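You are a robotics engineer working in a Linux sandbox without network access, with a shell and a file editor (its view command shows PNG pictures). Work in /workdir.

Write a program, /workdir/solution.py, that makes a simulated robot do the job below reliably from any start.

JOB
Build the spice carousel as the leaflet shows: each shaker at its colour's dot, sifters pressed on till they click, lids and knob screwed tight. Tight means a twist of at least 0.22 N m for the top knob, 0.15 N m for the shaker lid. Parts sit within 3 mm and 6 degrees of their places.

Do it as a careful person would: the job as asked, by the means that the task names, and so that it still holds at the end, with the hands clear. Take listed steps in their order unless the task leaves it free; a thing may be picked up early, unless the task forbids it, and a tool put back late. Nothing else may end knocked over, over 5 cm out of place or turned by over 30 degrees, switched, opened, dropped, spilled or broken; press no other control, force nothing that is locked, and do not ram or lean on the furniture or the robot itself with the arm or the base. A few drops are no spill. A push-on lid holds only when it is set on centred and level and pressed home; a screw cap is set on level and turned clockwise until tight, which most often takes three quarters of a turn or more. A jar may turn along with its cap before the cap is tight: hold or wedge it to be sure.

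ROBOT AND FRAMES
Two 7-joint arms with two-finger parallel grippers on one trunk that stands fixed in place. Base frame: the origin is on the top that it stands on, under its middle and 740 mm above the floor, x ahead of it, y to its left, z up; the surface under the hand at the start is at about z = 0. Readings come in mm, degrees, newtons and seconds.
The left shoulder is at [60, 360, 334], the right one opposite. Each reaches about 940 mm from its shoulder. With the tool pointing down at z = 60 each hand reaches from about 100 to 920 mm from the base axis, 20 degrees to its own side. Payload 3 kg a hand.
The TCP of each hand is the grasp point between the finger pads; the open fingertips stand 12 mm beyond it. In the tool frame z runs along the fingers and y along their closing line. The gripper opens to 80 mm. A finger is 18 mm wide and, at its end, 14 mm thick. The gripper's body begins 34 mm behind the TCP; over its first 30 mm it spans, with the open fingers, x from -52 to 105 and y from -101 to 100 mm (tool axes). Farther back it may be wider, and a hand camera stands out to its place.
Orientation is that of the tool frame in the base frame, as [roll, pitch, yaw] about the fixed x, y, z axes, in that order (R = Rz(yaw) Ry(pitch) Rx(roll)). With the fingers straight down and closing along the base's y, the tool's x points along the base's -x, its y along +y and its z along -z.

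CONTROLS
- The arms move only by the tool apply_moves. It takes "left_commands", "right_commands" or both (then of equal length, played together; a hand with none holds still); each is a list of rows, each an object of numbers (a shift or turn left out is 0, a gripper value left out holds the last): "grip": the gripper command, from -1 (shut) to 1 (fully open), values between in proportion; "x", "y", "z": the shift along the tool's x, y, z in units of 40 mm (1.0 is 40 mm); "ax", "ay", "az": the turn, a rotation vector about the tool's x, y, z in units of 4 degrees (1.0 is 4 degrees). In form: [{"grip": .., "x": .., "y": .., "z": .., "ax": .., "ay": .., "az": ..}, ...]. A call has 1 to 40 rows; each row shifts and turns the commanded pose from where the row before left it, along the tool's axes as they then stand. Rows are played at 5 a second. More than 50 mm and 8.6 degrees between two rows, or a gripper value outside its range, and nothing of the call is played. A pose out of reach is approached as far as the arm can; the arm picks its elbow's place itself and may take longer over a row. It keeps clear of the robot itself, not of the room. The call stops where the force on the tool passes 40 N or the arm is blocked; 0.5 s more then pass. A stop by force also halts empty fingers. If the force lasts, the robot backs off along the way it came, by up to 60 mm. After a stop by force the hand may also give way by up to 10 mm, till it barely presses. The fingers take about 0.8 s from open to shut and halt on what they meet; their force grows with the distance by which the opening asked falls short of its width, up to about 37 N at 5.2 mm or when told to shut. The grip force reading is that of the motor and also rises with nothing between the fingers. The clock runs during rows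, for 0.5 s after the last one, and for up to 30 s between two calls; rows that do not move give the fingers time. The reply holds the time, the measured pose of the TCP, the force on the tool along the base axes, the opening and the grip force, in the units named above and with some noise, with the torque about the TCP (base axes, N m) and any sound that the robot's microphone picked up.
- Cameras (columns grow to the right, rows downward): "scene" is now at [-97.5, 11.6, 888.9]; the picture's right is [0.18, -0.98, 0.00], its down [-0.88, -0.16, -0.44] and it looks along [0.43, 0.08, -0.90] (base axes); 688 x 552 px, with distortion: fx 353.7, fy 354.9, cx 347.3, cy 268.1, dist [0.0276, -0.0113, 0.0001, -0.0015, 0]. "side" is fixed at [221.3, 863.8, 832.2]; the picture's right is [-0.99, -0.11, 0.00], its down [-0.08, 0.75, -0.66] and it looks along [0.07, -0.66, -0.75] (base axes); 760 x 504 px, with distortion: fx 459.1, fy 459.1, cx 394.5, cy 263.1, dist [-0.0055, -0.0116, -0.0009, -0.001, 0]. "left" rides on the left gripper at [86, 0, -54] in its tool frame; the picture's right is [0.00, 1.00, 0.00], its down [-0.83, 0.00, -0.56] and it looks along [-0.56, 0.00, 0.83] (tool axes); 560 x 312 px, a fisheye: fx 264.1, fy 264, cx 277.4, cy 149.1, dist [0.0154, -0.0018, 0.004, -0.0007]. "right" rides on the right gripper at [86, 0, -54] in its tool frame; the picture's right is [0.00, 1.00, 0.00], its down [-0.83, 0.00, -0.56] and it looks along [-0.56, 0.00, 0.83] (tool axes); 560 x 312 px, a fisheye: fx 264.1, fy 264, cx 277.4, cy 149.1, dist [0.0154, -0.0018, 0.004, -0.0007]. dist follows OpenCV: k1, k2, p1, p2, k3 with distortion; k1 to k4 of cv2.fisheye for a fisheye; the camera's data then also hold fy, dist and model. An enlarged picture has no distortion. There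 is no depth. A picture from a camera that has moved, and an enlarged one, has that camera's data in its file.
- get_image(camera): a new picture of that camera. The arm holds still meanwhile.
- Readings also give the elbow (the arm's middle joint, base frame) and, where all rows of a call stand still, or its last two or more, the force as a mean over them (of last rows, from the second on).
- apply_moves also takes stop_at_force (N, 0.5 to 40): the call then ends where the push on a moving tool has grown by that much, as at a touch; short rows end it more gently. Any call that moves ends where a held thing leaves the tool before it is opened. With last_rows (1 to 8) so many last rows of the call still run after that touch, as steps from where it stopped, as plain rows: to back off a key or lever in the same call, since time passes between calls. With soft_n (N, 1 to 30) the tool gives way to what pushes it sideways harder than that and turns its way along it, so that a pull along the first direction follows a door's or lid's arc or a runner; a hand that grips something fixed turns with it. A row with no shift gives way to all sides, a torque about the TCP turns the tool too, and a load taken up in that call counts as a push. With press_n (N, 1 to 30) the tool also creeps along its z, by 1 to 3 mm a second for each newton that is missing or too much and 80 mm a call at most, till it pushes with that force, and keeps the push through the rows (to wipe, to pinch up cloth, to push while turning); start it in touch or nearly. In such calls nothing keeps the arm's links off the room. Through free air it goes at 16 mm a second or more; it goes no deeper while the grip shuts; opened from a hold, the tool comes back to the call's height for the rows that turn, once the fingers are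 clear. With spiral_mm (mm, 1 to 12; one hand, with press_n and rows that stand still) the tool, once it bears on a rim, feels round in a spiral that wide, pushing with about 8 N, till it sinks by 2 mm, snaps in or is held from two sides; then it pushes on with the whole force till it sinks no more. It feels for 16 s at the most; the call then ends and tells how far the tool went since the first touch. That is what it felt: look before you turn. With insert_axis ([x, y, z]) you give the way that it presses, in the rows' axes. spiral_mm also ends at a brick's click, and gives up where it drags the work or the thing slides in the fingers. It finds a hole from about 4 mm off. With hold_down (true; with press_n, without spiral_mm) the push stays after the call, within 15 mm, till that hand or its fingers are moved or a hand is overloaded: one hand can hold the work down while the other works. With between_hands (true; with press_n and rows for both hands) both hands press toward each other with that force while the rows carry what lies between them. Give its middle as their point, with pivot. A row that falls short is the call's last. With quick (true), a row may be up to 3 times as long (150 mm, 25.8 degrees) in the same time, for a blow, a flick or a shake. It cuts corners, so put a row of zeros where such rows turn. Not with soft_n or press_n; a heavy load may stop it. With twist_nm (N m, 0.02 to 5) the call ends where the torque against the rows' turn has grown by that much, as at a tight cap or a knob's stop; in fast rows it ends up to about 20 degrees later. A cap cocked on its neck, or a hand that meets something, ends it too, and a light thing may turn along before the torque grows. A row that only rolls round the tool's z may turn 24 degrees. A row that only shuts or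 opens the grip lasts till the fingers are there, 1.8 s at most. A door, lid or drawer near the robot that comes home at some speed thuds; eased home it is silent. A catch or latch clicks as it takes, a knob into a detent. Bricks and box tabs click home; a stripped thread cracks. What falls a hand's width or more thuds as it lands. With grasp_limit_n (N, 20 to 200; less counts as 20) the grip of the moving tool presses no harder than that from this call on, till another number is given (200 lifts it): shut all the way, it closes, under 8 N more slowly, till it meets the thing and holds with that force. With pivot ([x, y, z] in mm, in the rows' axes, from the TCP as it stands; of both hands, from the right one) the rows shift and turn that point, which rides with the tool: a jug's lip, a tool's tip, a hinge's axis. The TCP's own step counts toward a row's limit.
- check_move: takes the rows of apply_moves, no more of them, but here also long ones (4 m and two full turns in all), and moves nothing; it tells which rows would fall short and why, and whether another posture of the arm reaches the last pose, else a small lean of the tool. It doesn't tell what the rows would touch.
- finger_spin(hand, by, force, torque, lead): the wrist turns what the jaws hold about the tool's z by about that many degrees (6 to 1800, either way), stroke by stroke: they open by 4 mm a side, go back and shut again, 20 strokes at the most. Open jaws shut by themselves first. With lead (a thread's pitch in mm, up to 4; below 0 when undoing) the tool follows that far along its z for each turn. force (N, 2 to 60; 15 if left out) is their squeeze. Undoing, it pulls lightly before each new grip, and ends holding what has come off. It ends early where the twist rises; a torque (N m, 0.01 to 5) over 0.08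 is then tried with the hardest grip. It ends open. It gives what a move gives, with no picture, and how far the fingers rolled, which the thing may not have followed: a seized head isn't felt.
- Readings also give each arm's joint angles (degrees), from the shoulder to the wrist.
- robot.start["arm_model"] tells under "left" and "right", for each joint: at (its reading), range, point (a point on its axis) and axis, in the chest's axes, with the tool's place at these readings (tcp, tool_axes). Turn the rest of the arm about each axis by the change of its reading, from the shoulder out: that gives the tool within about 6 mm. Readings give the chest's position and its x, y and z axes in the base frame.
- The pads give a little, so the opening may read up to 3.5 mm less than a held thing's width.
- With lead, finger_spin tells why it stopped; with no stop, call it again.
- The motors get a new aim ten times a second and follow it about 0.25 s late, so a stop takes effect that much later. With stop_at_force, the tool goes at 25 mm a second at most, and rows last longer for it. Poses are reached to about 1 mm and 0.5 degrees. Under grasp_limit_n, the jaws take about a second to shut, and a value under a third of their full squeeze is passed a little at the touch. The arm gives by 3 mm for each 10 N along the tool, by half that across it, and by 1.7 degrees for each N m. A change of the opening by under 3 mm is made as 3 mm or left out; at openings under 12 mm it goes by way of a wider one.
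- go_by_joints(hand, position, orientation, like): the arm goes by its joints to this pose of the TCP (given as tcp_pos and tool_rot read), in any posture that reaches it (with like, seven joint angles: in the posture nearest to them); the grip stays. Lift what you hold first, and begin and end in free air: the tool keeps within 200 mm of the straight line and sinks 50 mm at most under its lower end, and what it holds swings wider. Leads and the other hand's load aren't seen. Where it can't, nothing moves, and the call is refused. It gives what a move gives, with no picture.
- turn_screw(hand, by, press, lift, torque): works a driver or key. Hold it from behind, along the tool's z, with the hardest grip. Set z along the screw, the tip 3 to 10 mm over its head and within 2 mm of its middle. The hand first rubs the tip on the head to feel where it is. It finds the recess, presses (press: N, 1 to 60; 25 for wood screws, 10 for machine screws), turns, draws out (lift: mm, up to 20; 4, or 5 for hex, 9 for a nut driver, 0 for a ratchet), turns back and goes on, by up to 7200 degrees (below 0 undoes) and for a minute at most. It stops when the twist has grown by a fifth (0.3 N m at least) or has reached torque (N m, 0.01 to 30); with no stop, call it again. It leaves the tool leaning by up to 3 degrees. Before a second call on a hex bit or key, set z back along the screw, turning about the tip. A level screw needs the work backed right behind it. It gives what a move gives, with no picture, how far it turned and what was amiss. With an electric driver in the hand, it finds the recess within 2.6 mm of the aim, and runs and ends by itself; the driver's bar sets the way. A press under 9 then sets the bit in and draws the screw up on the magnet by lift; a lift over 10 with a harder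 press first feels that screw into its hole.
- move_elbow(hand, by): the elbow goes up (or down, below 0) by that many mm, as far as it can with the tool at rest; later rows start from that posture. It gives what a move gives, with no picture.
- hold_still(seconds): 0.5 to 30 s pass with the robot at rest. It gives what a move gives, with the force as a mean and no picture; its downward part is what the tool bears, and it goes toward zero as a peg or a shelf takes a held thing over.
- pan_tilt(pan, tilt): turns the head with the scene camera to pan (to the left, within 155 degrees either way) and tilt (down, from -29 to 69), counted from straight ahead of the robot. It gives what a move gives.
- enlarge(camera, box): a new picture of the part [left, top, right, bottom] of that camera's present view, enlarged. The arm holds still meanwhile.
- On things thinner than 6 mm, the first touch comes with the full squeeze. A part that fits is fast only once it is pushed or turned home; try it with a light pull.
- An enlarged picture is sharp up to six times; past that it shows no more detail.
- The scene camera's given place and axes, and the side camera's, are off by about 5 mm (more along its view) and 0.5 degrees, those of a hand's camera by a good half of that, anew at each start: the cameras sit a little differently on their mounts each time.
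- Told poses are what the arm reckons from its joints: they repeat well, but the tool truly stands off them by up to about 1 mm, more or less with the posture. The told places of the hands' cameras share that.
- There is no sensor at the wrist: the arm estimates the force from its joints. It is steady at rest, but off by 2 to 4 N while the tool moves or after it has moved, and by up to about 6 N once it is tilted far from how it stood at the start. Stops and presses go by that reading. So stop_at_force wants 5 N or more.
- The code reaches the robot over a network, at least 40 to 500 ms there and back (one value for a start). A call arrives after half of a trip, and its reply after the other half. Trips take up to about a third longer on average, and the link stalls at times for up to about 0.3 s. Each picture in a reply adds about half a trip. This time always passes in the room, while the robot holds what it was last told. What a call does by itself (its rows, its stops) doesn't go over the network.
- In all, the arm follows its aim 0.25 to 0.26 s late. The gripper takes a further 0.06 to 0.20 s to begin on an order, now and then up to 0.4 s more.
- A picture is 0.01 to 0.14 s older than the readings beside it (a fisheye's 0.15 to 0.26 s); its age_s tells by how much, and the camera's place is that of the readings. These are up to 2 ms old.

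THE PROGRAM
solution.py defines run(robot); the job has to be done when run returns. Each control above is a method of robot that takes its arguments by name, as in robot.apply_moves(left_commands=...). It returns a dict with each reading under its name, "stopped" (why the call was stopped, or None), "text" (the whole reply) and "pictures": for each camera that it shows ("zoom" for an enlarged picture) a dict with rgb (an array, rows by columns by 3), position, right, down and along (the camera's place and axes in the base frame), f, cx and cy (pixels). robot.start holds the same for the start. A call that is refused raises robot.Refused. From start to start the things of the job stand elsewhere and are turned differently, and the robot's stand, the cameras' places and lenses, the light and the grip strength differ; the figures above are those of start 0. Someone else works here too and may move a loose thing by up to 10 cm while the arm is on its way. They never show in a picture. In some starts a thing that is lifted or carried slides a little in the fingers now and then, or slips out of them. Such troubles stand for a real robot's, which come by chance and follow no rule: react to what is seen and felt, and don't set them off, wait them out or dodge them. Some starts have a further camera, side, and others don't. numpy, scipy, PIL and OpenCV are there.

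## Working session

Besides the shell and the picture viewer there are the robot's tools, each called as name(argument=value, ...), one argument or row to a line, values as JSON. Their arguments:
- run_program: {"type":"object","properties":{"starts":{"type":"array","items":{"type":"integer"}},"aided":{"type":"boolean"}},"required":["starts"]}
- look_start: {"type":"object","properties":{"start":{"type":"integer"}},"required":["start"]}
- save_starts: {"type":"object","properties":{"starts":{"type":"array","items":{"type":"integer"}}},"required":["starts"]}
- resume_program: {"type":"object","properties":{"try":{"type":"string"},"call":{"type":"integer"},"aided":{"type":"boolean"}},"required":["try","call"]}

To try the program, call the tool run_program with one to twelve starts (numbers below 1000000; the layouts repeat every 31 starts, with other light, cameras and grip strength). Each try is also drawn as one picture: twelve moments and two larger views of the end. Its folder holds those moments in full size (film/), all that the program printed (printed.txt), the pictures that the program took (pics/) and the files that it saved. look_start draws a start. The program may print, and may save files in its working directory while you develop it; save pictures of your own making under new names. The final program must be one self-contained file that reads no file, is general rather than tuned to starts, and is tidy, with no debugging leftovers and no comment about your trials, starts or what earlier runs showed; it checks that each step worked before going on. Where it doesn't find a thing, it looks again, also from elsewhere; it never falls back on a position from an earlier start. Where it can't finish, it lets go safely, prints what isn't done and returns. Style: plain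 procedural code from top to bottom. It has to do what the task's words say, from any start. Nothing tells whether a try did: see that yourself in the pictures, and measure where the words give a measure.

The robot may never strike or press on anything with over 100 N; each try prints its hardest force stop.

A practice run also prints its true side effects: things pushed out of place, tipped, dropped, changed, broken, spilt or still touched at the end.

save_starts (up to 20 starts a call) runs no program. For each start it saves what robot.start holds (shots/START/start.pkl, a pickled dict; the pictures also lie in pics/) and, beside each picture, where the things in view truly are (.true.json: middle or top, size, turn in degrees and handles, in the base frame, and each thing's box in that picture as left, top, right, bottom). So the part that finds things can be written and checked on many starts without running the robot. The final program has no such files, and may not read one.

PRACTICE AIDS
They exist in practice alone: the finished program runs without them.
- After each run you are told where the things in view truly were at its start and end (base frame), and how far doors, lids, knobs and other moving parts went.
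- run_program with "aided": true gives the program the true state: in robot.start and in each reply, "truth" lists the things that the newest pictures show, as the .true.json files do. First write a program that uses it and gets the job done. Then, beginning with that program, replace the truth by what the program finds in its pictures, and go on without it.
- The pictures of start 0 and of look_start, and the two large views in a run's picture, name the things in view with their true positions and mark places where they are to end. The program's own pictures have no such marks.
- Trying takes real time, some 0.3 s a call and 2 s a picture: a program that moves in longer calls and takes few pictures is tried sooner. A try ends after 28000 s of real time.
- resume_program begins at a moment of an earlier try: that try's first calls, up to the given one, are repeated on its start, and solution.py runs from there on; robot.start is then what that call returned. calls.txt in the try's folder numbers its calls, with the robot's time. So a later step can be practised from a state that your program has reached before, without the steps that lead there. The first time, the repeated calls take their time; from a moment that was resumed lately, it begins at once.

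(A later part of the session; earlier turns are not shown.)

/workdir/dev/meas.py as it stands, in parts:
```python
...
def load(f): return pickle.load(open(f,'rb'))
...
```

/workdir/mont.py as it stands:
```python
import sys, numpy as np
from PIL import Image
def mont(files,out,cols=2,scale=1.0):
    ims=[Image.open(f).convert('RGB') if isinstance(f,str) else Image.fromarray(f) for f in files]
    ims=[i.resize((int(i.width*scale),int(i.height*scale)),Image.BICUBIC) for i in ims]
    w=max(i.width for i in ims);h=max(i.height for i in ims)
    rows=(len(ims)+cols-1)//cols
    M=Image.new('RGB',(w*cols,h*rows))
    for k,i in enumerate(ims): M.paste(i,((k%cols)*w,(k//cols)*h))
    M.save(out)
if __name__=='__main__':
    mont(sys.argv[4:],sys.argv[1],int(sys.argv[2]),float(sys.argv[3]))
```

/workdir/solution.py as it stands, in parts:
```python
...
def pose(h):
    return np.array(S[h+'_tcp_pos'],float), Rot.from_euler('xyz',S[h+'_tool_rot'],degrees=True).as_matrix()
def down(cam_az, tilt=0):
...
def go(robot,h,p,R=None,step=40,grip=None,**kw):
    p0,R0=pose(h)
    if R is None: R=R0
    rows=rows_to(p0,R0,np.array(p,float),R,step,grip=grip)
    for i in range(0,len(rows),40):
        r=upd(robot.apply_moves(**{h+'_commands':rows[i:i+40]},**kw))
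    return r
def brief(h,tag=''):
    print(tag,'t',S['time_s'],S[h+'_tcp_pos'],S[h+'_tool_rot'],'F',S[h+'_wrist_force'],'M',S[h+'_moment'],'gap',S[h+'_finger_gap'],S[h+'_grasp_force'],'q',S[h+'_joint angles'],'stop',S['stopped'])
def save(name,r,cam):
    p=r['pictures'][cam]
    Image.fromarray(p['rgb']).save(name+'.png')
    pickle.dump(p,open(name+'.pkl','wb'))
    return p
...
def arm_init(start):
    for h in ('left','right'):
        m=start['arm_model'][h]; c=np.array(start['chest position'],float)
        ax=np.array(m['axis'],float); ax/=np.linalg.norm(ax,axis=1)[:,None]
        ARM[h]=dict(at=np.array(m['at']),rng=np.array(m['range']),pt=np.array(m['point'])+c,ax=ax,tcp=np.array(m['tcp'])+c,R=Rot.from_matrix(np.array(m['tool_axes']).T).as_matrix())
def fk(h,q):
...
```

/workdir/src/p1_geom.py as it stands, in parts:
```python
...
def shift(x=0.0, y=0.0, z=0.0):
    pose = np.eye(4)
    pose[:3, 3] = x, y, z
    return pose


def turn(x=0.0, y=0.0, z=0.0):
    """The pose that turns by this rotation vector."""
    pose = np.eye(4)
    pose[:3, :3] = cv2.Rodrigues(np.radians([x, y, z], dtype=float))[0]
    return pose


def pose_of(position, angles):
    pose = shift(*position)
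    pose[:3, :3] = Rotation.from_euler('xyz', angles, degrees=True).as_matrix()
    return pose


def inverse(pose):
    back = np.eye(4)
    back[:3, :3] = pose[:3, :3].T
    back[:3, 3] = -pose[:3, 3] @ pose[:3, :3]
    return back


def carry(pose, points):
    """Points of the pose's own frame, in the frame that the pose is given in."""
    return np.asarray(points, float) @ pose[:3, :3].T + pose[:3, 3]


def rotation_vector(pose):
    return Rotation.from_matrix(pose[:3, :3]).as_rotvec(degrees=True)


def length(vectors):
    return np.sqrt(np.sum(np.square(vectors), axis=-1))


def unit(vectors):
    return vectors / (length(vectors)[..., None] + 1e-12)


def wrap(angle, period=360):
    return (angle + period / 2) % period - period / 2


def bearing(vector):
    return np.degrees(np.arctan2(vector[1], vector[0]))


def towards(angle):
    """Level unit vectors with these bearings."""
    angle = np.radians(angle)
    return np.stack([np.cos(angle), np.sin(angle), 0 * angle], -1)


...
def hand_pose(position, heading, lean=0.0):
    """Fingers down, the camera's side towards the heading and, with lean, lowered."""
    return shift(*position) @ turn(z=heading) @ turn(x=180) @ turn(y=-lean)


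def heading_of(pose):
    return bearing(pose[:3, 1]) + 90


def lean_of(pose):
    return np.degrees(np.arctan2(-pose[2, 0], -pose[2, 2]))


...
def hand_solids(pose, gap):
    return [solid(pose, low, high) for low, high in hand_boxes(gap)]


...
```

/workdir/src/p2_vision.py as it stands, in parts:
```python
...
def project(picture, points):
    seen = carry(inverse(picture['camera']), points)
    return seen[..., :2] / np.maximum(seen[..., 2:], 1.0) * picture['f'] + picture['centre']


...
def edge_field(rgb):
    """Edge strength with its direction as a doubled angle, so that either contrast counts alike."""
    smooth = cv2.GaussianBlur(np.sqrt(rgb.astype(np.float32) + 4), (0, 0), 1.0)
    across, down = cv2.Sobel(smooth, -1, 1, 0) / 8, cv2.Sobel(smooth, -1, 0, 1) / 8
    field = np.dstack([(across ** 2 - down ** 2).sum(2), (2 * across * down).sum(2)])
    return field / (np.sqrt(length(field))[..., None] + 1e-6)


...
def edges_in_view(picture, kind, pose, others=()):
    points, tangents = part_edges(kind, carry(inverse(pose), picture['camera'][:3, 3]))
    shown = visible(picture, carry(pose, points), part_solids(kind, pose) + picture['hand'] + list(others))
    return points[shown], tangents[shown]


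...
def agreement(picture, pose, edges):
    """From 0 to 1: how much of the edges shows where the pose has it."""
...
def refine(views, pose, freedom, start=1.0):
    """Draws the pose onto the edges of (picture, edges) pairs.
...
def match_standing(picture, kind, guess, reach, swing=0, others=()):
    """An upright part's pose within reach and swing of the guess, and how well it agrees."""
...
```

View /workdir/v/a.png

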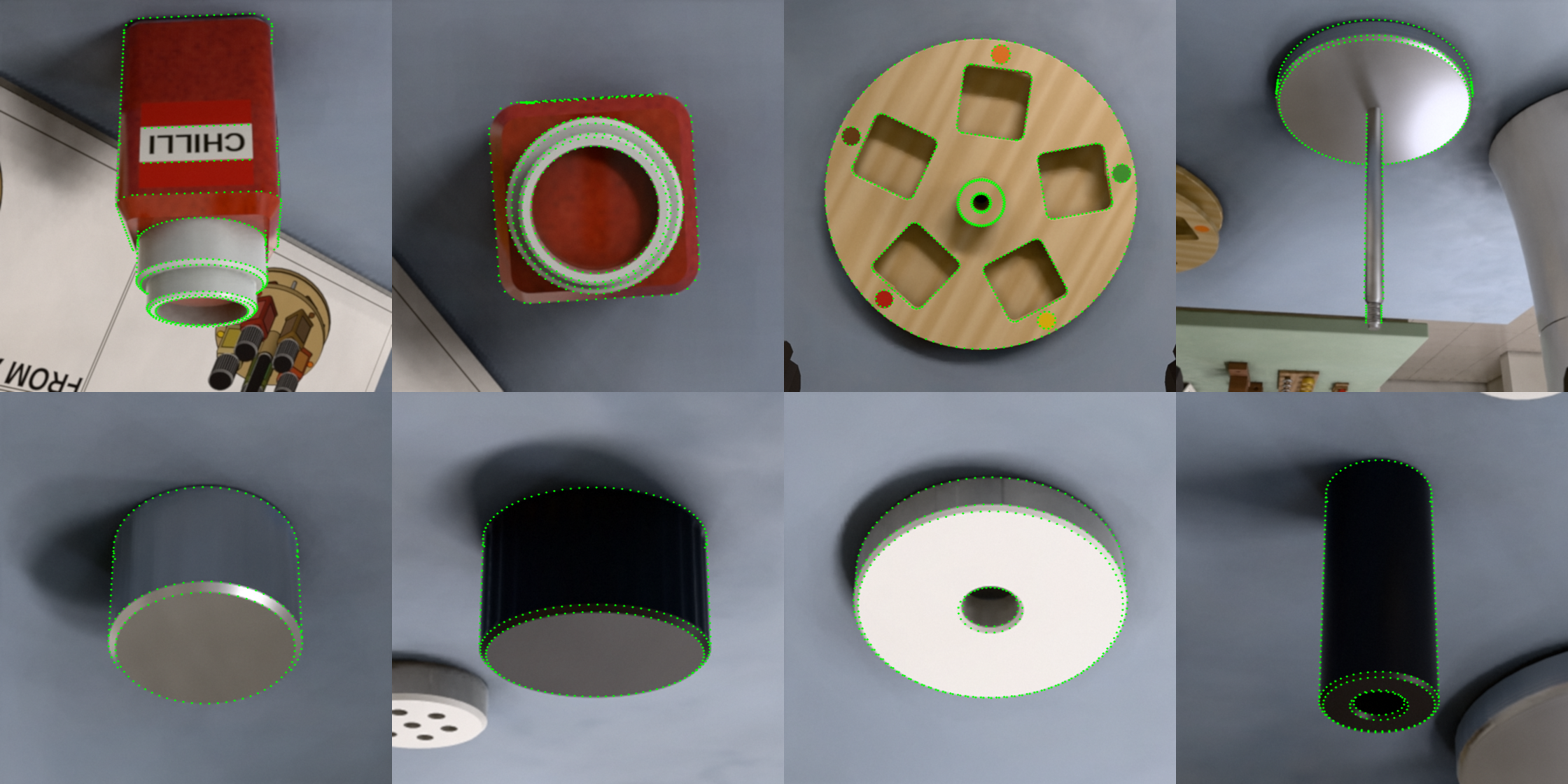

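```bash
cd /workdir/src && cat > p3_robot.py <<'E'
# ---------------------------------------------------------------- talking to the robot

def call(control, **arguments):
    reply = getattr(bot['robot'], control)(**arguments)
    bot.update(reply)
    return reply


def tool(hand):
    return pose_of(bot[hand + '_tcp_pos'], bot[hand + '_tool_rot'])


def gap_of(hand):
    return bot[hand + '_finger_gap']


def joints_of(hand):
    return np.array(bot[hand + '_joint angles'])


def set_up(robot):
    for store in (bot, hands, things, room):
        store.clear()
    bot.update(robot.start, robot=robot)
    chest = np.array(bot['chest position'], float)
    for hand in HANDS:
        model = bot['arm_model'][hand]
        flange = shift(*(chest + model['tcp']))
        flange[:3, :3] = Rotation.from_matrix(np.transpose(model['tool_axes'])).as_matrix()
        hands[hand] = dict(at=np.array(model['at']), limits=np.array(model['range']), flange=flange,
                           points=chest + model['point'], axes=unit(np.array(model['axis'])),
                           shoulder=chest + model['point'][0], lens=robot.start['pictures'][hand],
                           mount=np.zeros(6), aim=tool(hand), load=None)


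def forward(hand, joints):
    """The tool's pose at these joint angles, and a point and the axis of each joint."""
    arm = hands[hand]
    turns = Rotation.from_rotvec(arm['axes'] * (joints - arm['at'])[:, None], degrees=True).as_matrix()
    pose, points, axes = np.eye(4), np.zeros((7, 3)), np.zeros((7, 3))
    for index in range(7):
        points[index] = carry(pose, arm['points'][index])
        axes[index] = pose[:3, :3] @ arm['axes'][index]
        pose[:3, :3] = pose[:3, :3] @ turns[index]
        pose[:3, 3] = points[index] - pose[:3, :3] @ arm['points'][index]
    return pose @ arm['flange'], points, axes


def posture(hand, pose, near=None):
    """Joint angles for a pose with the elbow up, and the degrees left to the nearest joint limit."""
    arm = hands[hand]
    if near is None:
        swing = bearing(pose[:3, 3] - arm['shoulder'])
        roll = np.sign(arm['axes'][6, 2]) * wrap(heading_of(pose) - swing - 180)
        near = [np.sign(arm['axes'][0, 2]) * swing, 10, 0, 120, 0, 50, roll]
    joints, free = np.array(near, float), [0, 1, 3, 4, 5, 6]
    for _ in range(30):
        now, points, axes = forward(hand, joints)
        error = np.r_[pose[:3, 3] - now[:3, 3], 300 * cv2.Rodrigues(pose[:3, :3] @ now[:3, :3].T)[0].ravel()]
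        if length(error) < 0.5:
            middle = arm['limits'][6].mean()
            joints[6] = middle + wrap(joints[6] - middle)
            spare = np.minimum(joints - arm['limits'][:, 0], arm['limits'][:, 1] - joints)
            return joints, min(spare.min(), (joints[3] - 40) / 2)
        slopes = np.r_[np.cross(axes, now[:3, 3] - points).T, 300 * axes.T][:, free]
        step = np.degrees(np.linalg.solve(slopes.T @ slopes + 100 * np.eye(6), slopes.T @ error))
        joints[free] += step * min(1, 25 / np.abs(step).max())
    return joints, -90.0


def blend(start, goal, share):
    pose = start @ turn(*share * rotation_vector(inverse(start) @ goal))
    pose[:3, 3] += share * (goal[:3, 3] - start[:3, 3])
    return pose


def rows_through(start, poses, stride):
    rows = []
    for goal in poses:
        step = inverse(start) @ goal
        count = int(max(length(step[:3, 3]) / stride, length(rotation_vector(step)) / 8.3)) + 1
        stations = [blend(start, goal, index / count) for index in range(count + 1)]
        for before, after in zip(stations, stations[1:]):
            step = inverse(before) @ after
            values = np.r_[step[:3, 3] / 40, rotation_vector(step) / 4]
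            rows.append(dict(zip(('x', 'y', 'z', 'ax', 'ay', 'az'), values.tolist())))
        start = goal
    return rows


def move(hand, poses, gap=None, stride=48, rest=0, **options):
    """Leads the tool through the poses and rests for some rows; tells why it stopped, or None."""
    state = hands[hand]
    rows = rows_through(state['aim'], poses, stride) + [{'z': 0.0} for _ in range(rest)]
    if gap is not None:
        rows = rows or [{}]
        rows[0]['grip'] = float(np.clip(gap / 40 - 1, -1, 1))
    for first in range(0, len(rows), 40):
        if call('apply_moves', **{hand + '_commands': rows[first:first + 40]}, **options)['stopped']:
            break
    meant, now = poses[-1] if poses else state['aim'], tool(hand)
    off = inverse(meant) @ now
    settled = length(off[:3, 3]) < 0.9 and length(rotation_vector(off)) < 0.3 and not bot['stopped']
    state['aim'] = blend(meant, now, 0.35) if settled else now
    return bot['stopped']


def picture_from(shot, camera, solids):
    return dict(rgb=shot['rgb'], camera=camera, f=shot['f'], centre=np.array([shot['cx'], shot['cy']]),
                field=edge_field(shot['rgb']), hand=solids)


def told_camera(shot):
    camera = shift(*shot['position'])
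    camera[:3, :3] = Rotation.from_matrix(np.c_[shot['right'], shot['down'], shot['along']]).as_matrix()
    return camera


def mounted_camera(pose, told, mount):
    """A hand camera's true pose, from the tool's pose, the told axes and the mount's error."""
    axes = inverse(pose) @ told
    axes[:3, 3] = 0
    return pose @ shift(*(CAMERA_PLACE + mount[:3])) @ turn(*mount[3:]) @ axes


def snap(hand, point, radius):
    """An enlarged picture from a hand's camera of what lies within the radius of a point."""
    pose, lens = tool(hand), hands[hand]['lens']
    seen = carry(inverse(pose @ pose_of(CAMERA_PLACE, CAMERA_TURN)), point)
    size = np.array(lens['rgb'].shape[1::-1])
    middle = [lens['cx'], lens['cy']] + lens['f'] * np.arctan2(length(seen[:2]), seen[2]) * unit(seen[:2])
    half = np.clip(lens['f'] * np.arcsin(min(radius / length(seen), 0.95)), 46, size[0] / 2)
    low = np.clip(middle - half, 0, np.maximum(size - 2 * half, 0))
    box = np.r_[low, np.minimum(low + 2 * half, size)].astype(int).tolist()
    shot = call('enlarge', camera=hand, box=box)['pictures']['zoom']
    told = told_camera(shot)
    picture = picture_from(shot, mounted_camera(pose, told, hands[hand]['mount']), hand_solids(pose, gap_of(hand)))
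    return dict(picture, tool=pose, told=told)


E
cd /workdir && cat > dev/build.py <<'E'
#!/usr/bin/env python3
"""build.py [extra files...]: concatenates src/p*.py (+ extras) into solution.py"""
import glob, sys
parts = sorted(glob.glob('/workdir/src/p*.py')) + sys.argv[1:]
text = ''.join(open(f).read() for f in parts).rstrip('\n') + '\n'
compile(text, 'solution.py', 'exec')
open('/workdir/solution.py', 'w').write(text)
print(len(text.splitlines()), 'lines')
E
cat > dev/explib.py <<'E'
import pickle
from PIL import Image
np.set_printoptions(precision=2, suppress=True, linewidth=170)
def brief(h, tag=''):
    extra = {k: v for k, v in bot.items() if 'sound' in k or 'heard' in k}
    print(tag, 't', bot['time_s'], bot[h+'_tcp_pos'], bot[h+'_tool_rot'], 'F', bot[h+'_wrist_force'], 'M', bot[h+'_moment'], 'gap', gap_of(h), bot[h+'_grasp_force'], 'stop', bot['stopped'])
    std = ('time_s', 'left_', 'right_', 'chest', 'head')
    rest = [l for l in bot['text'].splitlines() if not l.startswith(std)]
    if rest: print('     TEXT', rest)
COUNT = [0]
def keep(pic, name, items=()):
    COUNT[0] += 1
    im = pic['rgb'].copy()
    for kind, pose in items:
        pts = edges_in_view(pic, kind, pose)[0]
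        for u in project(pic, carry(pose, pts)):
            cv2.circle(im, (int(u[0] * 16), int(u[1] * 16)), 14, (0, 255, 0), -1, cv2.LINE_AA, 4)
    Image.fromarray(im).save('e%02d_%s.jpg' % (COUNT[0], name), quality=90)
    pickle.dump(dict({k: v for k, v in pic.items() if k != 'field'}, items=items), open('e%02d_%s.pkl' % (COUNT[0], name), 'wb'))
def polar_path(h, goal, z):
    a = hands[h]['aim']; sh = hands[h]['shoulder']
    def cfg(P):
        d = P[:3, 3] - sh; az = bearing(d); j7 = posture(h, P)[0][6]
        rel = wrap(heading_of(P) - az - 180); s = np.sign(hands[h]['axes'][6, 2])
        rel += 360 * round((s * j7 - rel) / 360)
        return np.array([length(d[:2]), az, max(z, P[2, 3]), rel, lean_of(P)])
    c0, c1 = cfg(a), cfg(goal)
    n = int(max(abs(c1[0]-c0[0]) / 45, abs(c1[1]-c0[1]) * max(c0[0], c1[0]) / 57 / 45, abs(c1[3]+c1[1]-c0[3]-c0[1]) / 8, abs(c1[4]-c0[4]) / 8)) + 1
    out = []
    for k in range(n + 1):
        c = c0 + (c1 - c0) * k / n
        p = sh + c[0] * towards(c[1]); p[2] = c[2]
        out.append(hand_pose(p, c[1] + 180 + c[3], c[4]))
    return out + [goal]
def goto(h, goal, z=0, **kw):
    q, spare = posture(h, goal)
    if spare < 3: print('   !! spare', spare, q)
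    kw.setdefault('rest', 2)
    r = move(h, polar_path(h, goal, z), **kw)
    err = length(tool(h)[:3, 3] - goal[:3, 3])
    if r or err > 1.5: brief(h, '   !! goto err %.1f' % err)
def locate(h, kind, guess, reach=12, swing=0, name=None, rad=None, z=None):
    top = BODY[kind][-1][3]
    rad = rad or max(BODY[kind][0][0] + BODY[kind][0][1], top / 2) * 1.15 + reach
    pic = snap(h, carry(guess, [0, 0, top / 2 if z is None else z]), rad)
    pose, ag = match_standing(pic, kind, guess, reach, swing)
    print('  locate', h, kind, pose[:3, 3], round(bearing(pose[:3, 0]), 1), 'agree %.2f' % ag)
    keep(pic, name or kind, [(kind, pose)])
    return pose, pic
def calibrate(h, kind, guess, heading):
    views = []
    top = BODY[kind][-1][3]
    for dh, lean, dz, dx in ((0, 0, 150, 0), (0, 0, 60, 20), (-50, -15, 90, -20), (-100, 0, 60, 0), (-100, -15, 150, -30), (50, 0, 120, 30)):
        P = hand_pose(guess[:3, 3] + [0, 0, top + dz] + dx * towards(heading + dh + 90.), heading + dh, lean)
        goto(h, P)
        pose, pic = locate(h, kind, guess, 6, name='cal')
        views.append((pic, pose))
    def residual(x):
        out = [x[:3] / 3, x[3:6] / 0.5, [x[8] / 1.0]]
        for pic, pose in views:
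            seen = carry(inverse(pic['camera']), carry(pose, [0, 0, top]))
            cam = mounted_camera(pic['tool'], pic['told'], x[:6])
            d = carry(inverse(cam), x[6:9] + [0, 0, top]) - seen
            along = d @ unit(seen)
            out += [(d - along * unit(seen)) / 0.12, [along / 1.0]]
        return np.concatenate(out)
    fit = least_squares(residual, np.r_[np.zeros(6), guess[:3, 3]])
    print('calib', h, fit.x, 'res', fit.fun[7:])
    hands[h]['mount'] = fit.x[:6]
    return shift(*fit.x[6:9])
def in_hand(h, kind, grip, name='held'):
    T = tool(h); pose = T @ grip; top = BODY[kind][-1][3]
    pic = snap(h, carry(pose, [0, 0, top / 2]), max(BODY[kind][0][0] + BODY[kind][0][1], top / 2) * 1.15 + 6)
    edges = edges_in_view(pic, kind, pose)
    free = [np.r_[3 * T[:3, 0], 0, 0, 0], np.r_[0.3 * T[:3, 1], 0, 0, 0], np.r_[2 * T[:3, 2], 0, 0, 0], np.r_[0, 0, 0, 3 * T[:3, 1]]]
    if kind == 'rack': free.append([0, 0, 0, 0, 0, 3]); free.append(np.r_[0, 0, 0, 1 * T[:3, 0]])
    new = refine([(pic, edges)], pose, free, 1.0)
    d = inverse(T) @ new
    print('  in hand', kind, 'shift(tool)', d[:3, 3] - grip[:3, 3], 'turn', rotation_vector(d @ inverse(grip)), 'agree %.2f' % agreement(pic, new, edges), 'was %.2f' % agreement(pic, pose, edges))
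    keep(pic, name + kind, [(kind, new)])
    return d
def pick(h, kind, guess, heading, lean, zgrip, width, travel=200, lift=15):
    goto(h, hand_pose(guess[:3, 3] + [0, 0, max(BODY[kind][-1][3], zgrip) + 60], heading, lean), z=travel, gap=min(80, width + 20))
    pose, _ = locate(h, kind, guess, 8, 6 if kind in ('shaker', 'rack') else 0)
    if kind == 'shaker': heading += wrap(bearing(pose[:3, 0]) - heading, 90)
    G = hand_pose(pose[:3, 3] + [0, 0, zgrip], heading, lean)
    move(h, [shift(z=20) @ G, G], rest=1); brief(h, 'at grip')
    move(h, [], gap=0); brief(h, 'shut')
    grip = inverse(tool(h)) @ pose; grip[1, 3] = 0
    move(h, [shift(z=lift) @ hands[h]['aim']], rest=2); brief(h, 'lifted')
    return in_hand(h, kind, grip)
def scene(name, box=(150, 100, 450, 340)):
    Image.fromarray(call('enlarge', camera='scene', box=list(box))['pictures']['zoom']['rgb']).save('s_%s.jpg' % name)
E
cat > dev/exp1.py <<'E'
def run(robot):
    set_up(robot)
    h = 'left'
    foot = shift(344, 182)
    goto(h, hand_pose((480, 219, 260), 180), z=330)
    ring = calibrate(h, 'ring', shift(485, 219), 150)
    goto(h, hand_pose((350, 182, 230), 150), z=230)
    foot, _ = locate(h, 'foot', foot, 6)
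    grip = pick(h, 'ring', ring, 150, 0, 13.5, 52, travel=230)
    above = lambda z, heading: shift(*foot[:2, 3], z) @ turn(z=heading - heading_of(inverse(grip))) @ inverse(grip)
    goto(h, above(165, 150), z=190); brief(h, 'over rod')
    keep(snap(h, carry(foot, [0, 0, 150]), 50), 'over', [('foot', foot), ('ring', tool(h) @ grip)])
    move(h, [above(116, 150)], stop_at_force=8); brief(h, 'lowered')
    move(h, [], gap=70); brief(h, 'released')
    move(h, [shift(z=100) @ hands[h]['aim']], rest=2); brief(h, 'up')
    locate(h, 'ring', foot @ shift(z=14.3), 5, rad=80)
    foot, _ = locate(h, 'foot', foot, 6)
    grip = pick(h, 'rack', shift(395, 552) @ turn(z=0), 180, 0, 50, 30, travel=230)
    goto(h, above(165, 150), z=220); brief(h, 'over rod')
    grip = in_hand(h, 'rack', grip)
    move(h, [above(163, 150)], rest=1)
    move(h, [above(78, 150)], stop_at_force=8); brief(h, 'lowered')
    move(h, [], gap=50); brief(h, 'released')
    move(h, [shift(z=100) @ hands[h]['aim']], rest=2); brief(h, 'up')
    locate(h, 'rack', foot @ shift(z=23.3), 5, 36)
    grip = pick(h, 'sleeve', shift(281, 317), 180, 10, 56, 26, travel=230)
    goto(h, above(165, 150), z=230); brief(h, 'over rod')
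    move(h, [above(80, 150)], stop_at_force=8); brief(h, 'lowered')
    move(h, [], gap=50); brief(h, 'released')
    move(h, [shift(z=80) @ hands[h]['aim']], rest=2); brief(h, 'up')
    locate(h, 'sleeve', foot @ shift(z=85.3), 5)
    grip = pick(h, 'knob', shift(505, 317), 180, 0, 16, 34, travel=230)
    goto(h, above(165, 150), z=200); brief(h, 'over rod')
    move(h, [above(140, 150)], stop_at_force=6); brief(h, 'lowered')
    print('knob bottom', (tool(h) @ grip)[:3, 3], 'foot', foot[:3, 3], 'grip', grip.tolist(), hands[h]['mount'].tolist())
    scene('end')
E
python3 dev/build.py dev/explib.py dev/exp1.py; python3 - <<'E'
import pickle
s=pickle.load(open('/workdir/shots/6/start.pkl','rb'))
print({k:v for k,v in s['pictures']['left'].items() if k!='rgb'}, s['left_tcp_pos'], s['right_tcp_pos'])
E
python3 mont.py v/a.png 2 1 shots/6/pics/000_scene.png shots/7/pics/000_scene.png
```

```text
630 lines
{'position': array([468. ,  74.8, 365.8]), 'right': array([-1.e-03,  1.e+00,  2.e-04]), 'down': array([8.271e-01, 7.000e-04, 5.621e-01]), 'along': array([ 5.621e-01,  6.000e-04, -8.271e-01]), 'f': 264.1, 'cx': 277.4, 'cy': 149.1, 'fy': 264.0, 'dist': array([ 0.0154, -0.0018,  0.004 , -0.0007]), 'model': 'fisheye', 'age_s': 0.224} [554.4, 75.5, 311.3] [465.1, -311.3, 303.9]
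```

View /workdir/v/a.png

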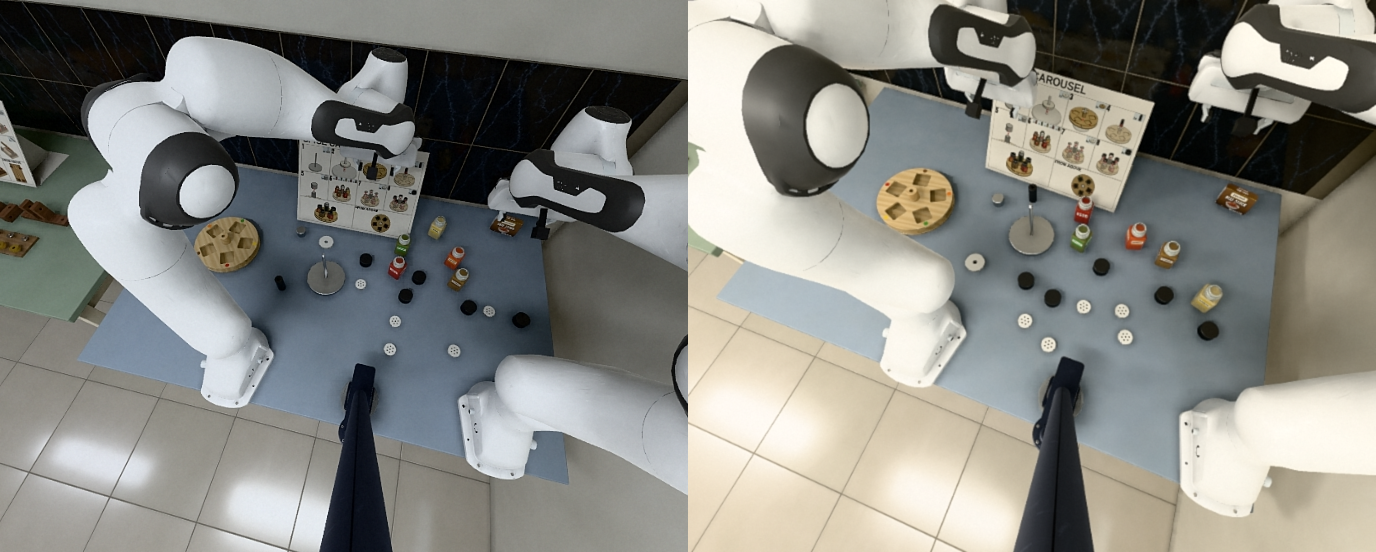

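```bash
cd /workdir && sed -i "s/pose, _ = locate(h, kind, guess, 8, 6 if kind in ('shaker', 'rack') else 0)/pose, _ = locate(h, kind, guess, 8, {'shaker': 45, 'rack': 36}.get(kind, 0))/" dev/explib.py && sed -i "s/shift(281, 317), 180, 10, 56/shift(281, 317), 170, -25, 54/; s/goto(h, above(165, 150), z=230)/goto(h, above(165, 150), z=235)/" dev/exp1.py && python3 dev/build.py dev/explib.py dev/exp1.py
```

```text
630 lines
```

run_program(
  starts=[6],
)

```text
start 6: the program ran to its end; ended at 111 s after 61 calls; force stops 0; side effects: spice knob is still touched; picture: runs/007_start6/film.png
truly, at the start (base frame, mm): carousel foot middle [344.0, 182.0, 79.0], turned -5.0 degrees; glide ring middle [485.0, 219.0, 5.0], turned -90.0 degrees; jar rack middle [395.0, 552.0, 31.0], turned -137.0 degrees; handle sleeve middle [281.0, 317.0, 30.0], turned -159.0 degrees; cumin shaker middle [419.0, -244.0, 42.0], turned 154.0 degrees; chilli shaker middle [419.0, -44.0, 42.0], turned 152.0 degrees; garlic shaker middle [614.0, -162.0, 42.0], turned 66.0 degrees; oregano shaker middle [513.0, -50.0, 42.0], turned 81.0 degrees; paprika shaker middle [500.0, -229.0, 42.0], turned -28.0 degrees; top knob middle [505.0, 317.0, 12.0], turned -104.0 degrees; sifter middle [347.0, 64.0, 5.0], turned -166.0 degrees; shaker lid middle [438.0, 65.0, 12.0], turned 35.0 degrees; sifter middle [244.0, -66.0, 5.0], turned 165.0 degrees; shaker lid middle [411.0, -121.0, 12.0], turned -109.0 degrees; sifter middle [155.0, -63.0, 5.0], turned -120.0 degrees; shaker lid middle [334.0, -86.0, 12.0], turned -80.0 degrees
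truly, at the end (base frame, mm): carousel foot middle [344.0, 182.0, 79.0], turned -5.0 degrees; glide ring middle [344.0, 182.0, 19.0], turned -91.0 degrees; jar rack middle [344.0, 182.0, 54.0], turned -167.0 degrees; handle sleeve middle [344.0, 182.0, 115.0], turned -179.0 degrees; cumin shaker middle [419.0, -244.0, 42.0], turned 154.0 degrees; chilli shaker middle [419.0, -44.0, 42.0], turned 152.0 degrees; garlic shaker middle [614.0, -162.0, 42.0], turned 66.0 degrees; oregano shaker middle [513.0, -50.0, 42.0], turned 81.0 degrees; paprika shaker middle [500.0, -229.0, 42.0], turned -28.0 degrees; top knob middle [345.0, 182.0, 169.0], turned -133.0 degrees; sifter middle [347.0, 64.0, 5.0], turned -166.0 degrees; shaker lid middle [438.0, 65.0, 12.0], turned 35.0 degrees; sifter middle [244.0, -66.0, 5.0], turned 165.0 degrees; shaker lid middle [411.0, -121.0, 12.0], turned -109.0 degrees; sifter middle [155.0, -63.0, 5.0], turned -120.0 degrees; shaker lid middle [334.0, -86.0, 12.0], turned -80.0 degrees
 asked; the commanded pose now lies on the row's line, as far along as the tool got"]
released t 93.6 [345.0, 181.6, 139.0] [179.9, -24.9, 150.3] F [0.7, -0.5, -2.0] M [0.19, 0.15, -0.05] gap 49.9 0.0 stop None
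     TEXT ["left joints allow a turn about the tool's z of: [210.0, -110.0]"]
up t 95.3 [344.9, 181.7, 218.9] [179.9, -24.9, 150.3] F [2.3, 0.4, -1.7] M [0.08, 0.47, 0.0] gap 49.9 0.0 stop None
     TEXT ["left joints allow a turn about the tool's z of: [210.0, -120.0]"]
  locate left sleeve [344.71 181.75  85.06] 0.0 agree 0.68
  locate left knob [504.76 317.15  -0.12] 0.0 agree 0.75
at grip t 101.7 [505.6, 316.3, 15.2] [-179.9, 0.0, 179.9] F [0.2, -0.2, -1.2] M [0.06, 0.11, -0.03] gap 54.2 0.0 stop None
     TEXT ["left joints allow a turn about the tool's z of: [260.0, -160.0]"]
shut t 103.2 [505.6, 316.4, 15.3] [-179.9, 0.0, 179.9] F [0.2, 0.0, -1.1] M [0.07, 0.09, -0.04] gap 33.5 33.5 stop None
     TEXT ["left joints allow a turn about the tool's z of: [260.0, -160.0]"]
lifted t 104.7 [505.4, 316.5, 30.5] [-179.9, 0.0, 179.9] F [0.1, -0.1, -2.9] M [0.08, 0.18, -0.13] gap 33.5 33.0 stop None
     TEXT ["left joints allow a turn about the tool's z of: [260.0, -160.0]"]
  in hand knob shift(tool) [ 0.23  0.12 -0.2 ] turn [ 0.    0.33 -0.  ] agree 0.66 was 0.56
over rod t 108.6 [344.5, 181.2, 179.9] [-180.0, 0.4, 149.8] F [-1.1, 0.6, -2.7] M [0.03, 0.06, 0.02] gap 33.5 32.8 stop None
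     TEXT ["left joints allow a turn about the tool's z of: [250.0, -160.0]"]
lowered t 110.2 [345.2, 181.7, 171.2] [-180.0, 0.4, 149.8] F [-4.2, 0.5, -2.9] M [-0.05, 0.01, -0.16] gap 33.5 33.0 stop stopped in row 1 (left hand): the force on the tool changed by as much as was asked; the commanded pose now lies on the row's line, as far along as the tool got
     TEXT ["left joints allow a turn about the tool's z of: [250.0, -160.0]", "stopped in row 1 (left hand): the force on the tool changed by as much as was asked; the commanded pose now lies on the row's line, as far along as the tool got"]
knob bottom [344.43 182.29 155.98] foot [344.73 181.82  -1.47] grip [[-0.9999823026529469, 0.001735368148283237, -0.005690595601517149, 1.0673251869927185], [0.0017453257076118806, 0.9999969538288955, -0.0017453283658983227, 0.11870888309482552], [0.005687549479734782, -0.0017552294210114612, -0.9999822853183926, 15.21576670337262], [0.0, 0.0, 0.0, 1.0]] [-0.9462998277493269, -0.7390851468203425, 0.6522943319487954, 0.4539004477056993, 0.39464925906669424, 0.28210769453797135]
```

```bash
cd /workdir && grep -v "joints allow a turn about the tool's z of: \[[-0-9., ]*\]\"\]$" runs/007_start6/printed.txt | cut -c1-260 | head -60; cd runs/007_start6; python3 ../../mont.py ../../v/a.png 5 0.55 e09* e10* e11* e14* e15* e16* e18* e19* e22* s_end.jpg 2>&1 | tail -1; ls *.jpg
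```

```text
  locate left ring [486.54 221.07   1.62] 0.0 agree 0.77
  locate left ring [485.34 220.59   1.39] 0.0 agree 0.78
  locate left ring [487.47 219.03   1.85] 0.0 agree 0.79
  locate left ring [486.58 217.57   1.52] 0.0 agree 0.82
  locate left ring [486.75 216.44   2.08] 0.0 agree 0.83
  locate left ring [483.89 220.95   2.07] 0.0 agree 0.76
calib left [ -0.95  -0.74   0.65   0.45   0.39   0.28 484.84 218.74  -0.  ] res [-0.84 -0.01  0.01  0.39  1.46  1.53 -0.31  0.14 -1.5  -0.37 -0.13  0.73 -0.21 -0.89  0.05  0.24  0.88  0.26  0.11  1.03  0.2  -0.49 -0.1   0.63]
  locate left foot [344.8  182.02  -1.1 ] 0.0 agree 0.77
  locate left ring [484.9  218.89   0.03] 0.0 agree 0.79
at grip t 34.7 [484.3, 219.0, 13.8] [180.0, 0.4, 150.1] F [-1.0, 0.2, -1.3] M [-0.12, -0.06, 0.02] gap 72.2 0.0 stop None
shut t 36.7 [484.4, 219.0, 13.7] [180.0, 0.4, 150.1] F [-1.1, 0.2, -0.7] M [-0.13, -0.05, -0.01] gap 50.7 32.7 stop None
lifted t 38.2 [484.1, 219.1, 28.9] [180.0, 0.4, 150.1] F [1.0, 1.1, -1.7] M [-0.2, 0.13, -0.05] gap 50.7 33.1 stop None
  in hand ring shift(tool) [-0.26  0.13  0.24] turn [-0.   -0.26  0.  ] agree 0.76 was 0.73
over rod t 42.1 [344.7, 182.3, 179.0] [179.9, 0.0, 149.7] F [-0.4, -2.2, -1.8] M [0.28, 0.14, -0.15] gap 50.7 32.8 stop None
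lowered t 45.6 [344.3, 182.2, 130.0] [179.9, 0.0, 150.2] F [-0.9, 0.3, -0.9] M [0.0, -0.11, -0.02] gap 50.7 33.3 stop None
released t 47.1 [344.2, 182.2, 129.9] [179.9, 0.0, 150.2] F [-1.0, 0.2, -0.6] M [0.01, -0.12, -0.01] gap 69.8 0.0 stop None
     TEXT ["left joints allow a turn about the tool's z of: [250.0, -160.0]", 'heard: thud']
up t 49.0 [343.8, 182.6, 230.1] [179.9, 0.1, 150.2] F [-0.2, -0.9, -2.3] M [0.07, 0.03, -0.32] gap 69.8 0.1 stop None
  locate left ring [343.24 181.77  14.62] 0.0 agree 0.65
  locate left foot [344.73 181.82  -1.47] 0.0 agree 0.77
  locate left rack [395.02 551.72  -1.28] -11.3 agree 0.78
at grip t 57.0 [395.4, 550.9, 48.3] [-179.9, -0.1, -179.8] F [0.8, -1.5, -1.9] M [0.22, 0.14, 0.03] gap 49.5 0.1 stop None
shut t 58.5 [395.3, 550.9, 48.3] [-180.0, -0.1, -179.9] F [1.0, -2.7, -1.0] M [0.39, 0.0, -0.06] gap 29.2 33.2 stop None
lifted t 60.0 [394.8, 550.8, 63.6] [-179.9, -0.1, -179.9] F [0.8, -0.6, -5.7] M [-0.09, 0.16, -0.13] gap 29.2 33.1 stop None
  in hand rack shift(tool) [-0.14  0.02 -0.66] turn [ 0.03 -0.19  0.1 ] agree 0.71 was 0.69
over rod t 65.0 [345.5, 182.3, 214.2] [179.9, -0.1, 150.2] F [-0.1, 0.3, -4.0] M [-0.09, 0.02, -0.16] gap 29.2 32.7 stop None
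  in hand rack shift(tool) [-0.03 -0.01  0.04] turn [-0.02  0.14  0.05] agree 0.71 was 0.71
lowered t 71.3 [345.0, 181.9, 126.5] [179.9, 0.0, 150.2] F [1.5, 0.6, -6.0] M [0.01, 0.14, -0.05] gap 29.2 33.2 stop None
released t 72.8 [345.0, 181.9, 126.7] [179.9, 0.0, 150.2] F [-1.2, 0.1, -2.2] M [-0.07, -0.04, -0.04] gap 50.3 0.0 stop None
up t 74.7 [344.9, 182.0, 226.4] [179.9, -0.1, 150.2] F [0.2, 0.6, -2.6] M [0.07, 0.06, 0.11] gap 50.3 0.0 stop None
  locate left rack [343.82 181.96  22.01] 30.6 agree 0.75
  locate left sleeve [280.9  317.     0.47] 0.0 agree 0.70
at grip t 80.5 [281.5, 317.0, 53.7] [179.9, -24.8, 169.9] F [0.3, -1.1, -2.6] M [0.21, 0.03, -0.14] gap 46.4 0.2 stop None
shut t 82.4 [281.4, 317.1, 53.7] [179.9, -24.8, 169.9] F [0.4, -0.9, -2.1] M [0.17, 0.04, -0.13] gap 25.0 32.7 stop None
lifted t 83.8 [281.5, 317.0, 69.2] [179.9, -24.8, 169.9] F [1.3, -0.2, -2.8] M [0.12, 0.27, -0.08] gap 25.0 33.0 stop None
  in hand sleeve shift(tool) [-0.9   0.16  1.1 ] turn [ 0.   -0.08 -0.  ] agree 0.57 was 0.36
over rod t 87.8 [345.6, 181.1, 220.0] [179.9, -24.9, 150.3] F [1.3, -1.4, -1.1] M [0.15, 0.23, -0.05] gap 25.0 33.4 stop None
lowered t 92.3 [345.0, 181.6, 139.0] [179.9, -24.9, 150.3] F [0.5, -0.6, -1.2] M [0.19, 0.14, -0.05] gap 25.0 33.1 stop stopped in row 2 (left hand): the force on the tool changed by as much as was asked; the commanded pose now lies on the row's line, as far a
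     TEXT ["left joints allow a turn about the tool's z of: [210.0, -110.0]", "stopped in row 2 (left hand): the force on the tool changed by as much as was asked; the commanded pose now lies on the row's line, as far along as the tool got"]
released t 93.6 [345.0, 181.6, 139.0] [179.9, -24.9, 150.3] F [0.7, -0.5, -2.0] M [0.19, 0.15, -0.05] gap 49.9 0.0 stop None
up t 95.3 [344.9, 181.7, 218.9] [179.9, -24.9, 150.3] F [2.3, 0.4, -1.7] M [0.08, 0.47, 0.0] gap 49.9 0.0 stop None
  locate left sleeve [344.71 181.75  85.06] 0.0 agree 0.68
  locate left knob [504.76 317.15  -0.12] 0.0 agree 0.75
at grip t 101.7 [505.6, 316.3, 15.2] [-179.9, 0.0, 179.9] F [0.2, -0.2, -1.2] M [0.06, 0.11, -0.03] gap 54.2 0.0 stop None
shut t 103.2 [505.6, 316.4, 15.3] [-179.9, 0.0, 179.9] F [0.2, 0.0, -1.1] M [0.07, 0.09, -0.04] gap 33.5 33.5 stop None
lifted t 104.7 [505.4, 316.5, 30.5] [-179.9, 0.0, 179.9] F [0.1, -0.1, -2.9] M [0.08, 0.18, -0.13] gap 33.5 33.0 stop None
  in hand knob shift(tool) [ 0.23  0.12 -0.2 ] turn [ 0.    0.33 -0.  ] agree 0.66 was 0.56
over rod t 108.6 [344.5, 181.2, 179.9] [-180.0, 0.4, 149.8] F [-1.1, 0.6, -2.7] M [0.03, 0.06, 0.02] gap 33.5 32.8 stop None
lowered t 110.2 [345.2, 181.7, 171.2] [-180.0, 0.4, 149.8] F [-4.2, 0.5, -2.9] M [-0.05, 0.01, -0.16] gap 33.5 33.0 stop stopped in row 1 (left hand): the force on the tool changed by as much as was asked; the commanded pose now lies on the row's line, as far 
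     TEXT ["left joints allow a turn about the tool's z of: [250.0, -160.0]", "stopped in row 1 (left hand): the force on the tool changed by as much as was asked; the commanded pose now lies on the row's line, as far along as the tool got"]
knob bottom [344.43 182.29 155.98] foot [344.73 181.82  -1.47] grip [[-0.9999823026529469, 0.001735368148283237, -0.005690595601517149, 1.0673251869927185], [0.0017453257076118806, 0.9999969538288955, -0.0017453283658983227, 0.11870888309482552], [0.0056875494
PIL.UnidentifiedImageError: cannot identify image file 'e09_heldring.pkl'
e01_cal.jpg
e02_cal.jpg
e03_cal.jpg
e04_cal.jpg
e05_cal.jpg
e06_cal.jpg
e07_foot.jpg
e08_ring.jpg
e09_heldring.jpg
e10_over.jpg
e11_ring.jpg
e12_foot.jpg
e13_rack.jpg
e14_heldrack.jpg
e15_heldrack.jpg
e16_rack.jpg
e17_sleeve.jpg
e18_heldsleeve.jpg
e19_sleeve.jpg
e20_knob.jpg
e21_heldknob.jpg
s_end.jpg
```

```bash
cd /workdir/runs/007_start6; python3 ../../mont.py ../../v/a.png 4 0.6 e09*.jpg e10*.jpg e11*.jpg e14*.jpg e18*.jpg e19*.jpg e21*.jpg s_end.jpg; tail -5 calls.txt; cd /workdir; sed -i "s/std = ('time_s', 'left_', 'right_', 'chest', 'head')/std = ('time_s', 'left_', 'right_', 'chest', 'head', 'left joints', 'right joints', 'stopped in')/; s/'stop', bot\['stopped'\])/'stop', (bot['stopped'] or '')[:90])/" dev/explib.py
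```

```text
57 104.7 s apply_moves
58 105.0 s enlarge
59 108.6 s apply_moves
60 110.2 s apply_moves
61 110.5 s enlarge
```

View /workdir/v/a.png

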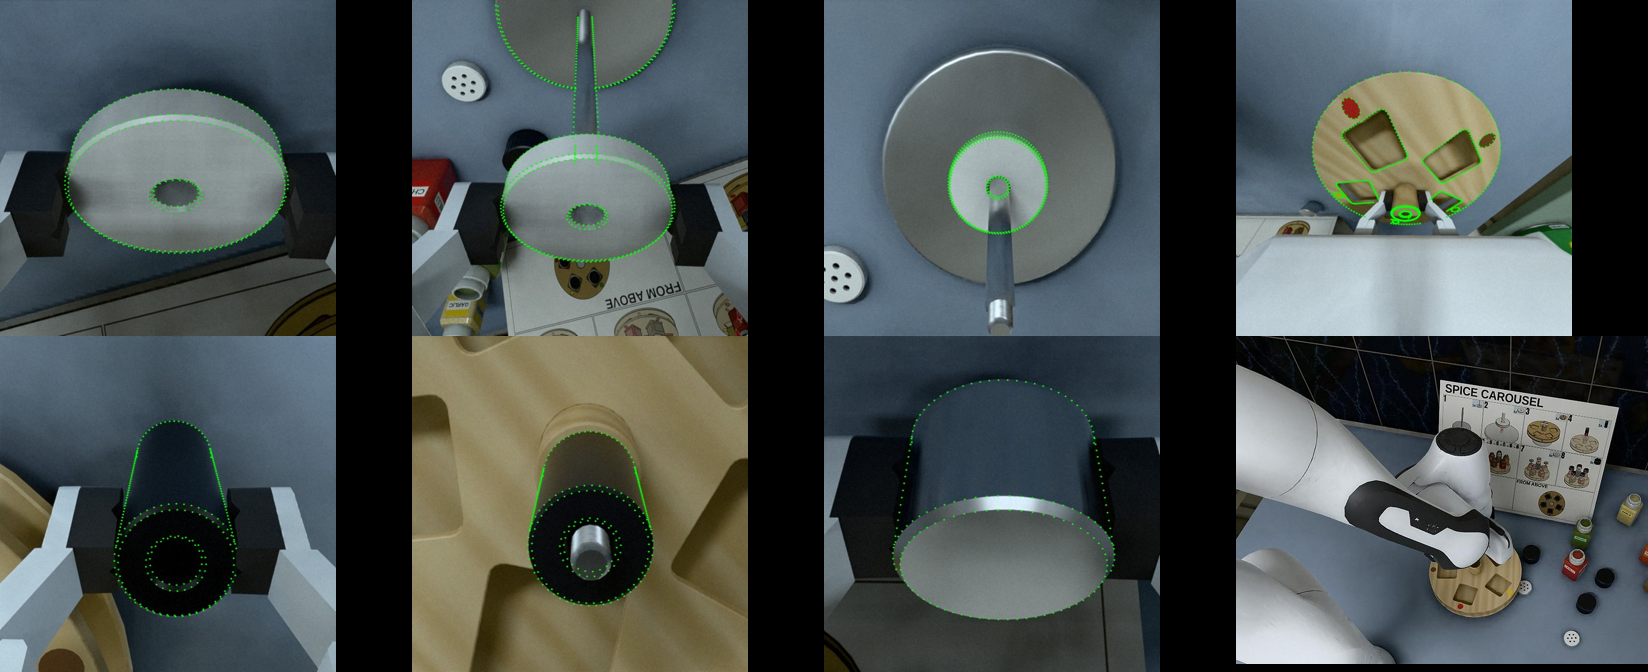

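```bash
cd /workdir && cat > dev/exp2.py <<'E'
def raw(h, rows, **kw):
    r = call('apply_moves', **{h + '_commands': rows}, **kw); hands[h]['aim'] = tool(h); return r
def run(robot):
    print([k for k in robot.start])
    st = dict(robot.start)
    s0 = pickle.load(open('/workdir/shots/6/start.pkl', 'rb'))
    for k in ('arm_model', 'pictures'): robot.start[k] = s0[k]
    set_up(robot)
    h = 'left'
    brief(h, 'begin')
    raw(h, [{'z': 0}] * 6, press_n=8); brief(h, 'press 8')
    for k in range(14):
        raw(h, [{'az': 3.0}] * 5, press_n=8, twist_nm=0.3); brief(h, 'turn %d' % k)
        if bot['stopped']: break
        if bot[h + '_joint angles'][6] < -140 or bot[h + '_joint angles'][6] > 50:
            move(h, [], gap=44)
            raw(h, [{'az': -6.0}] * 10); brief(h, ' back')
            move(h, [], gap=0)
    call('hold_still', seconds=0.5); brief(h, 'still')
    print(bot['text'])
E
python3 dev/build.py dev/explib.py dev/exp2.py
```

```text
614 lines
```

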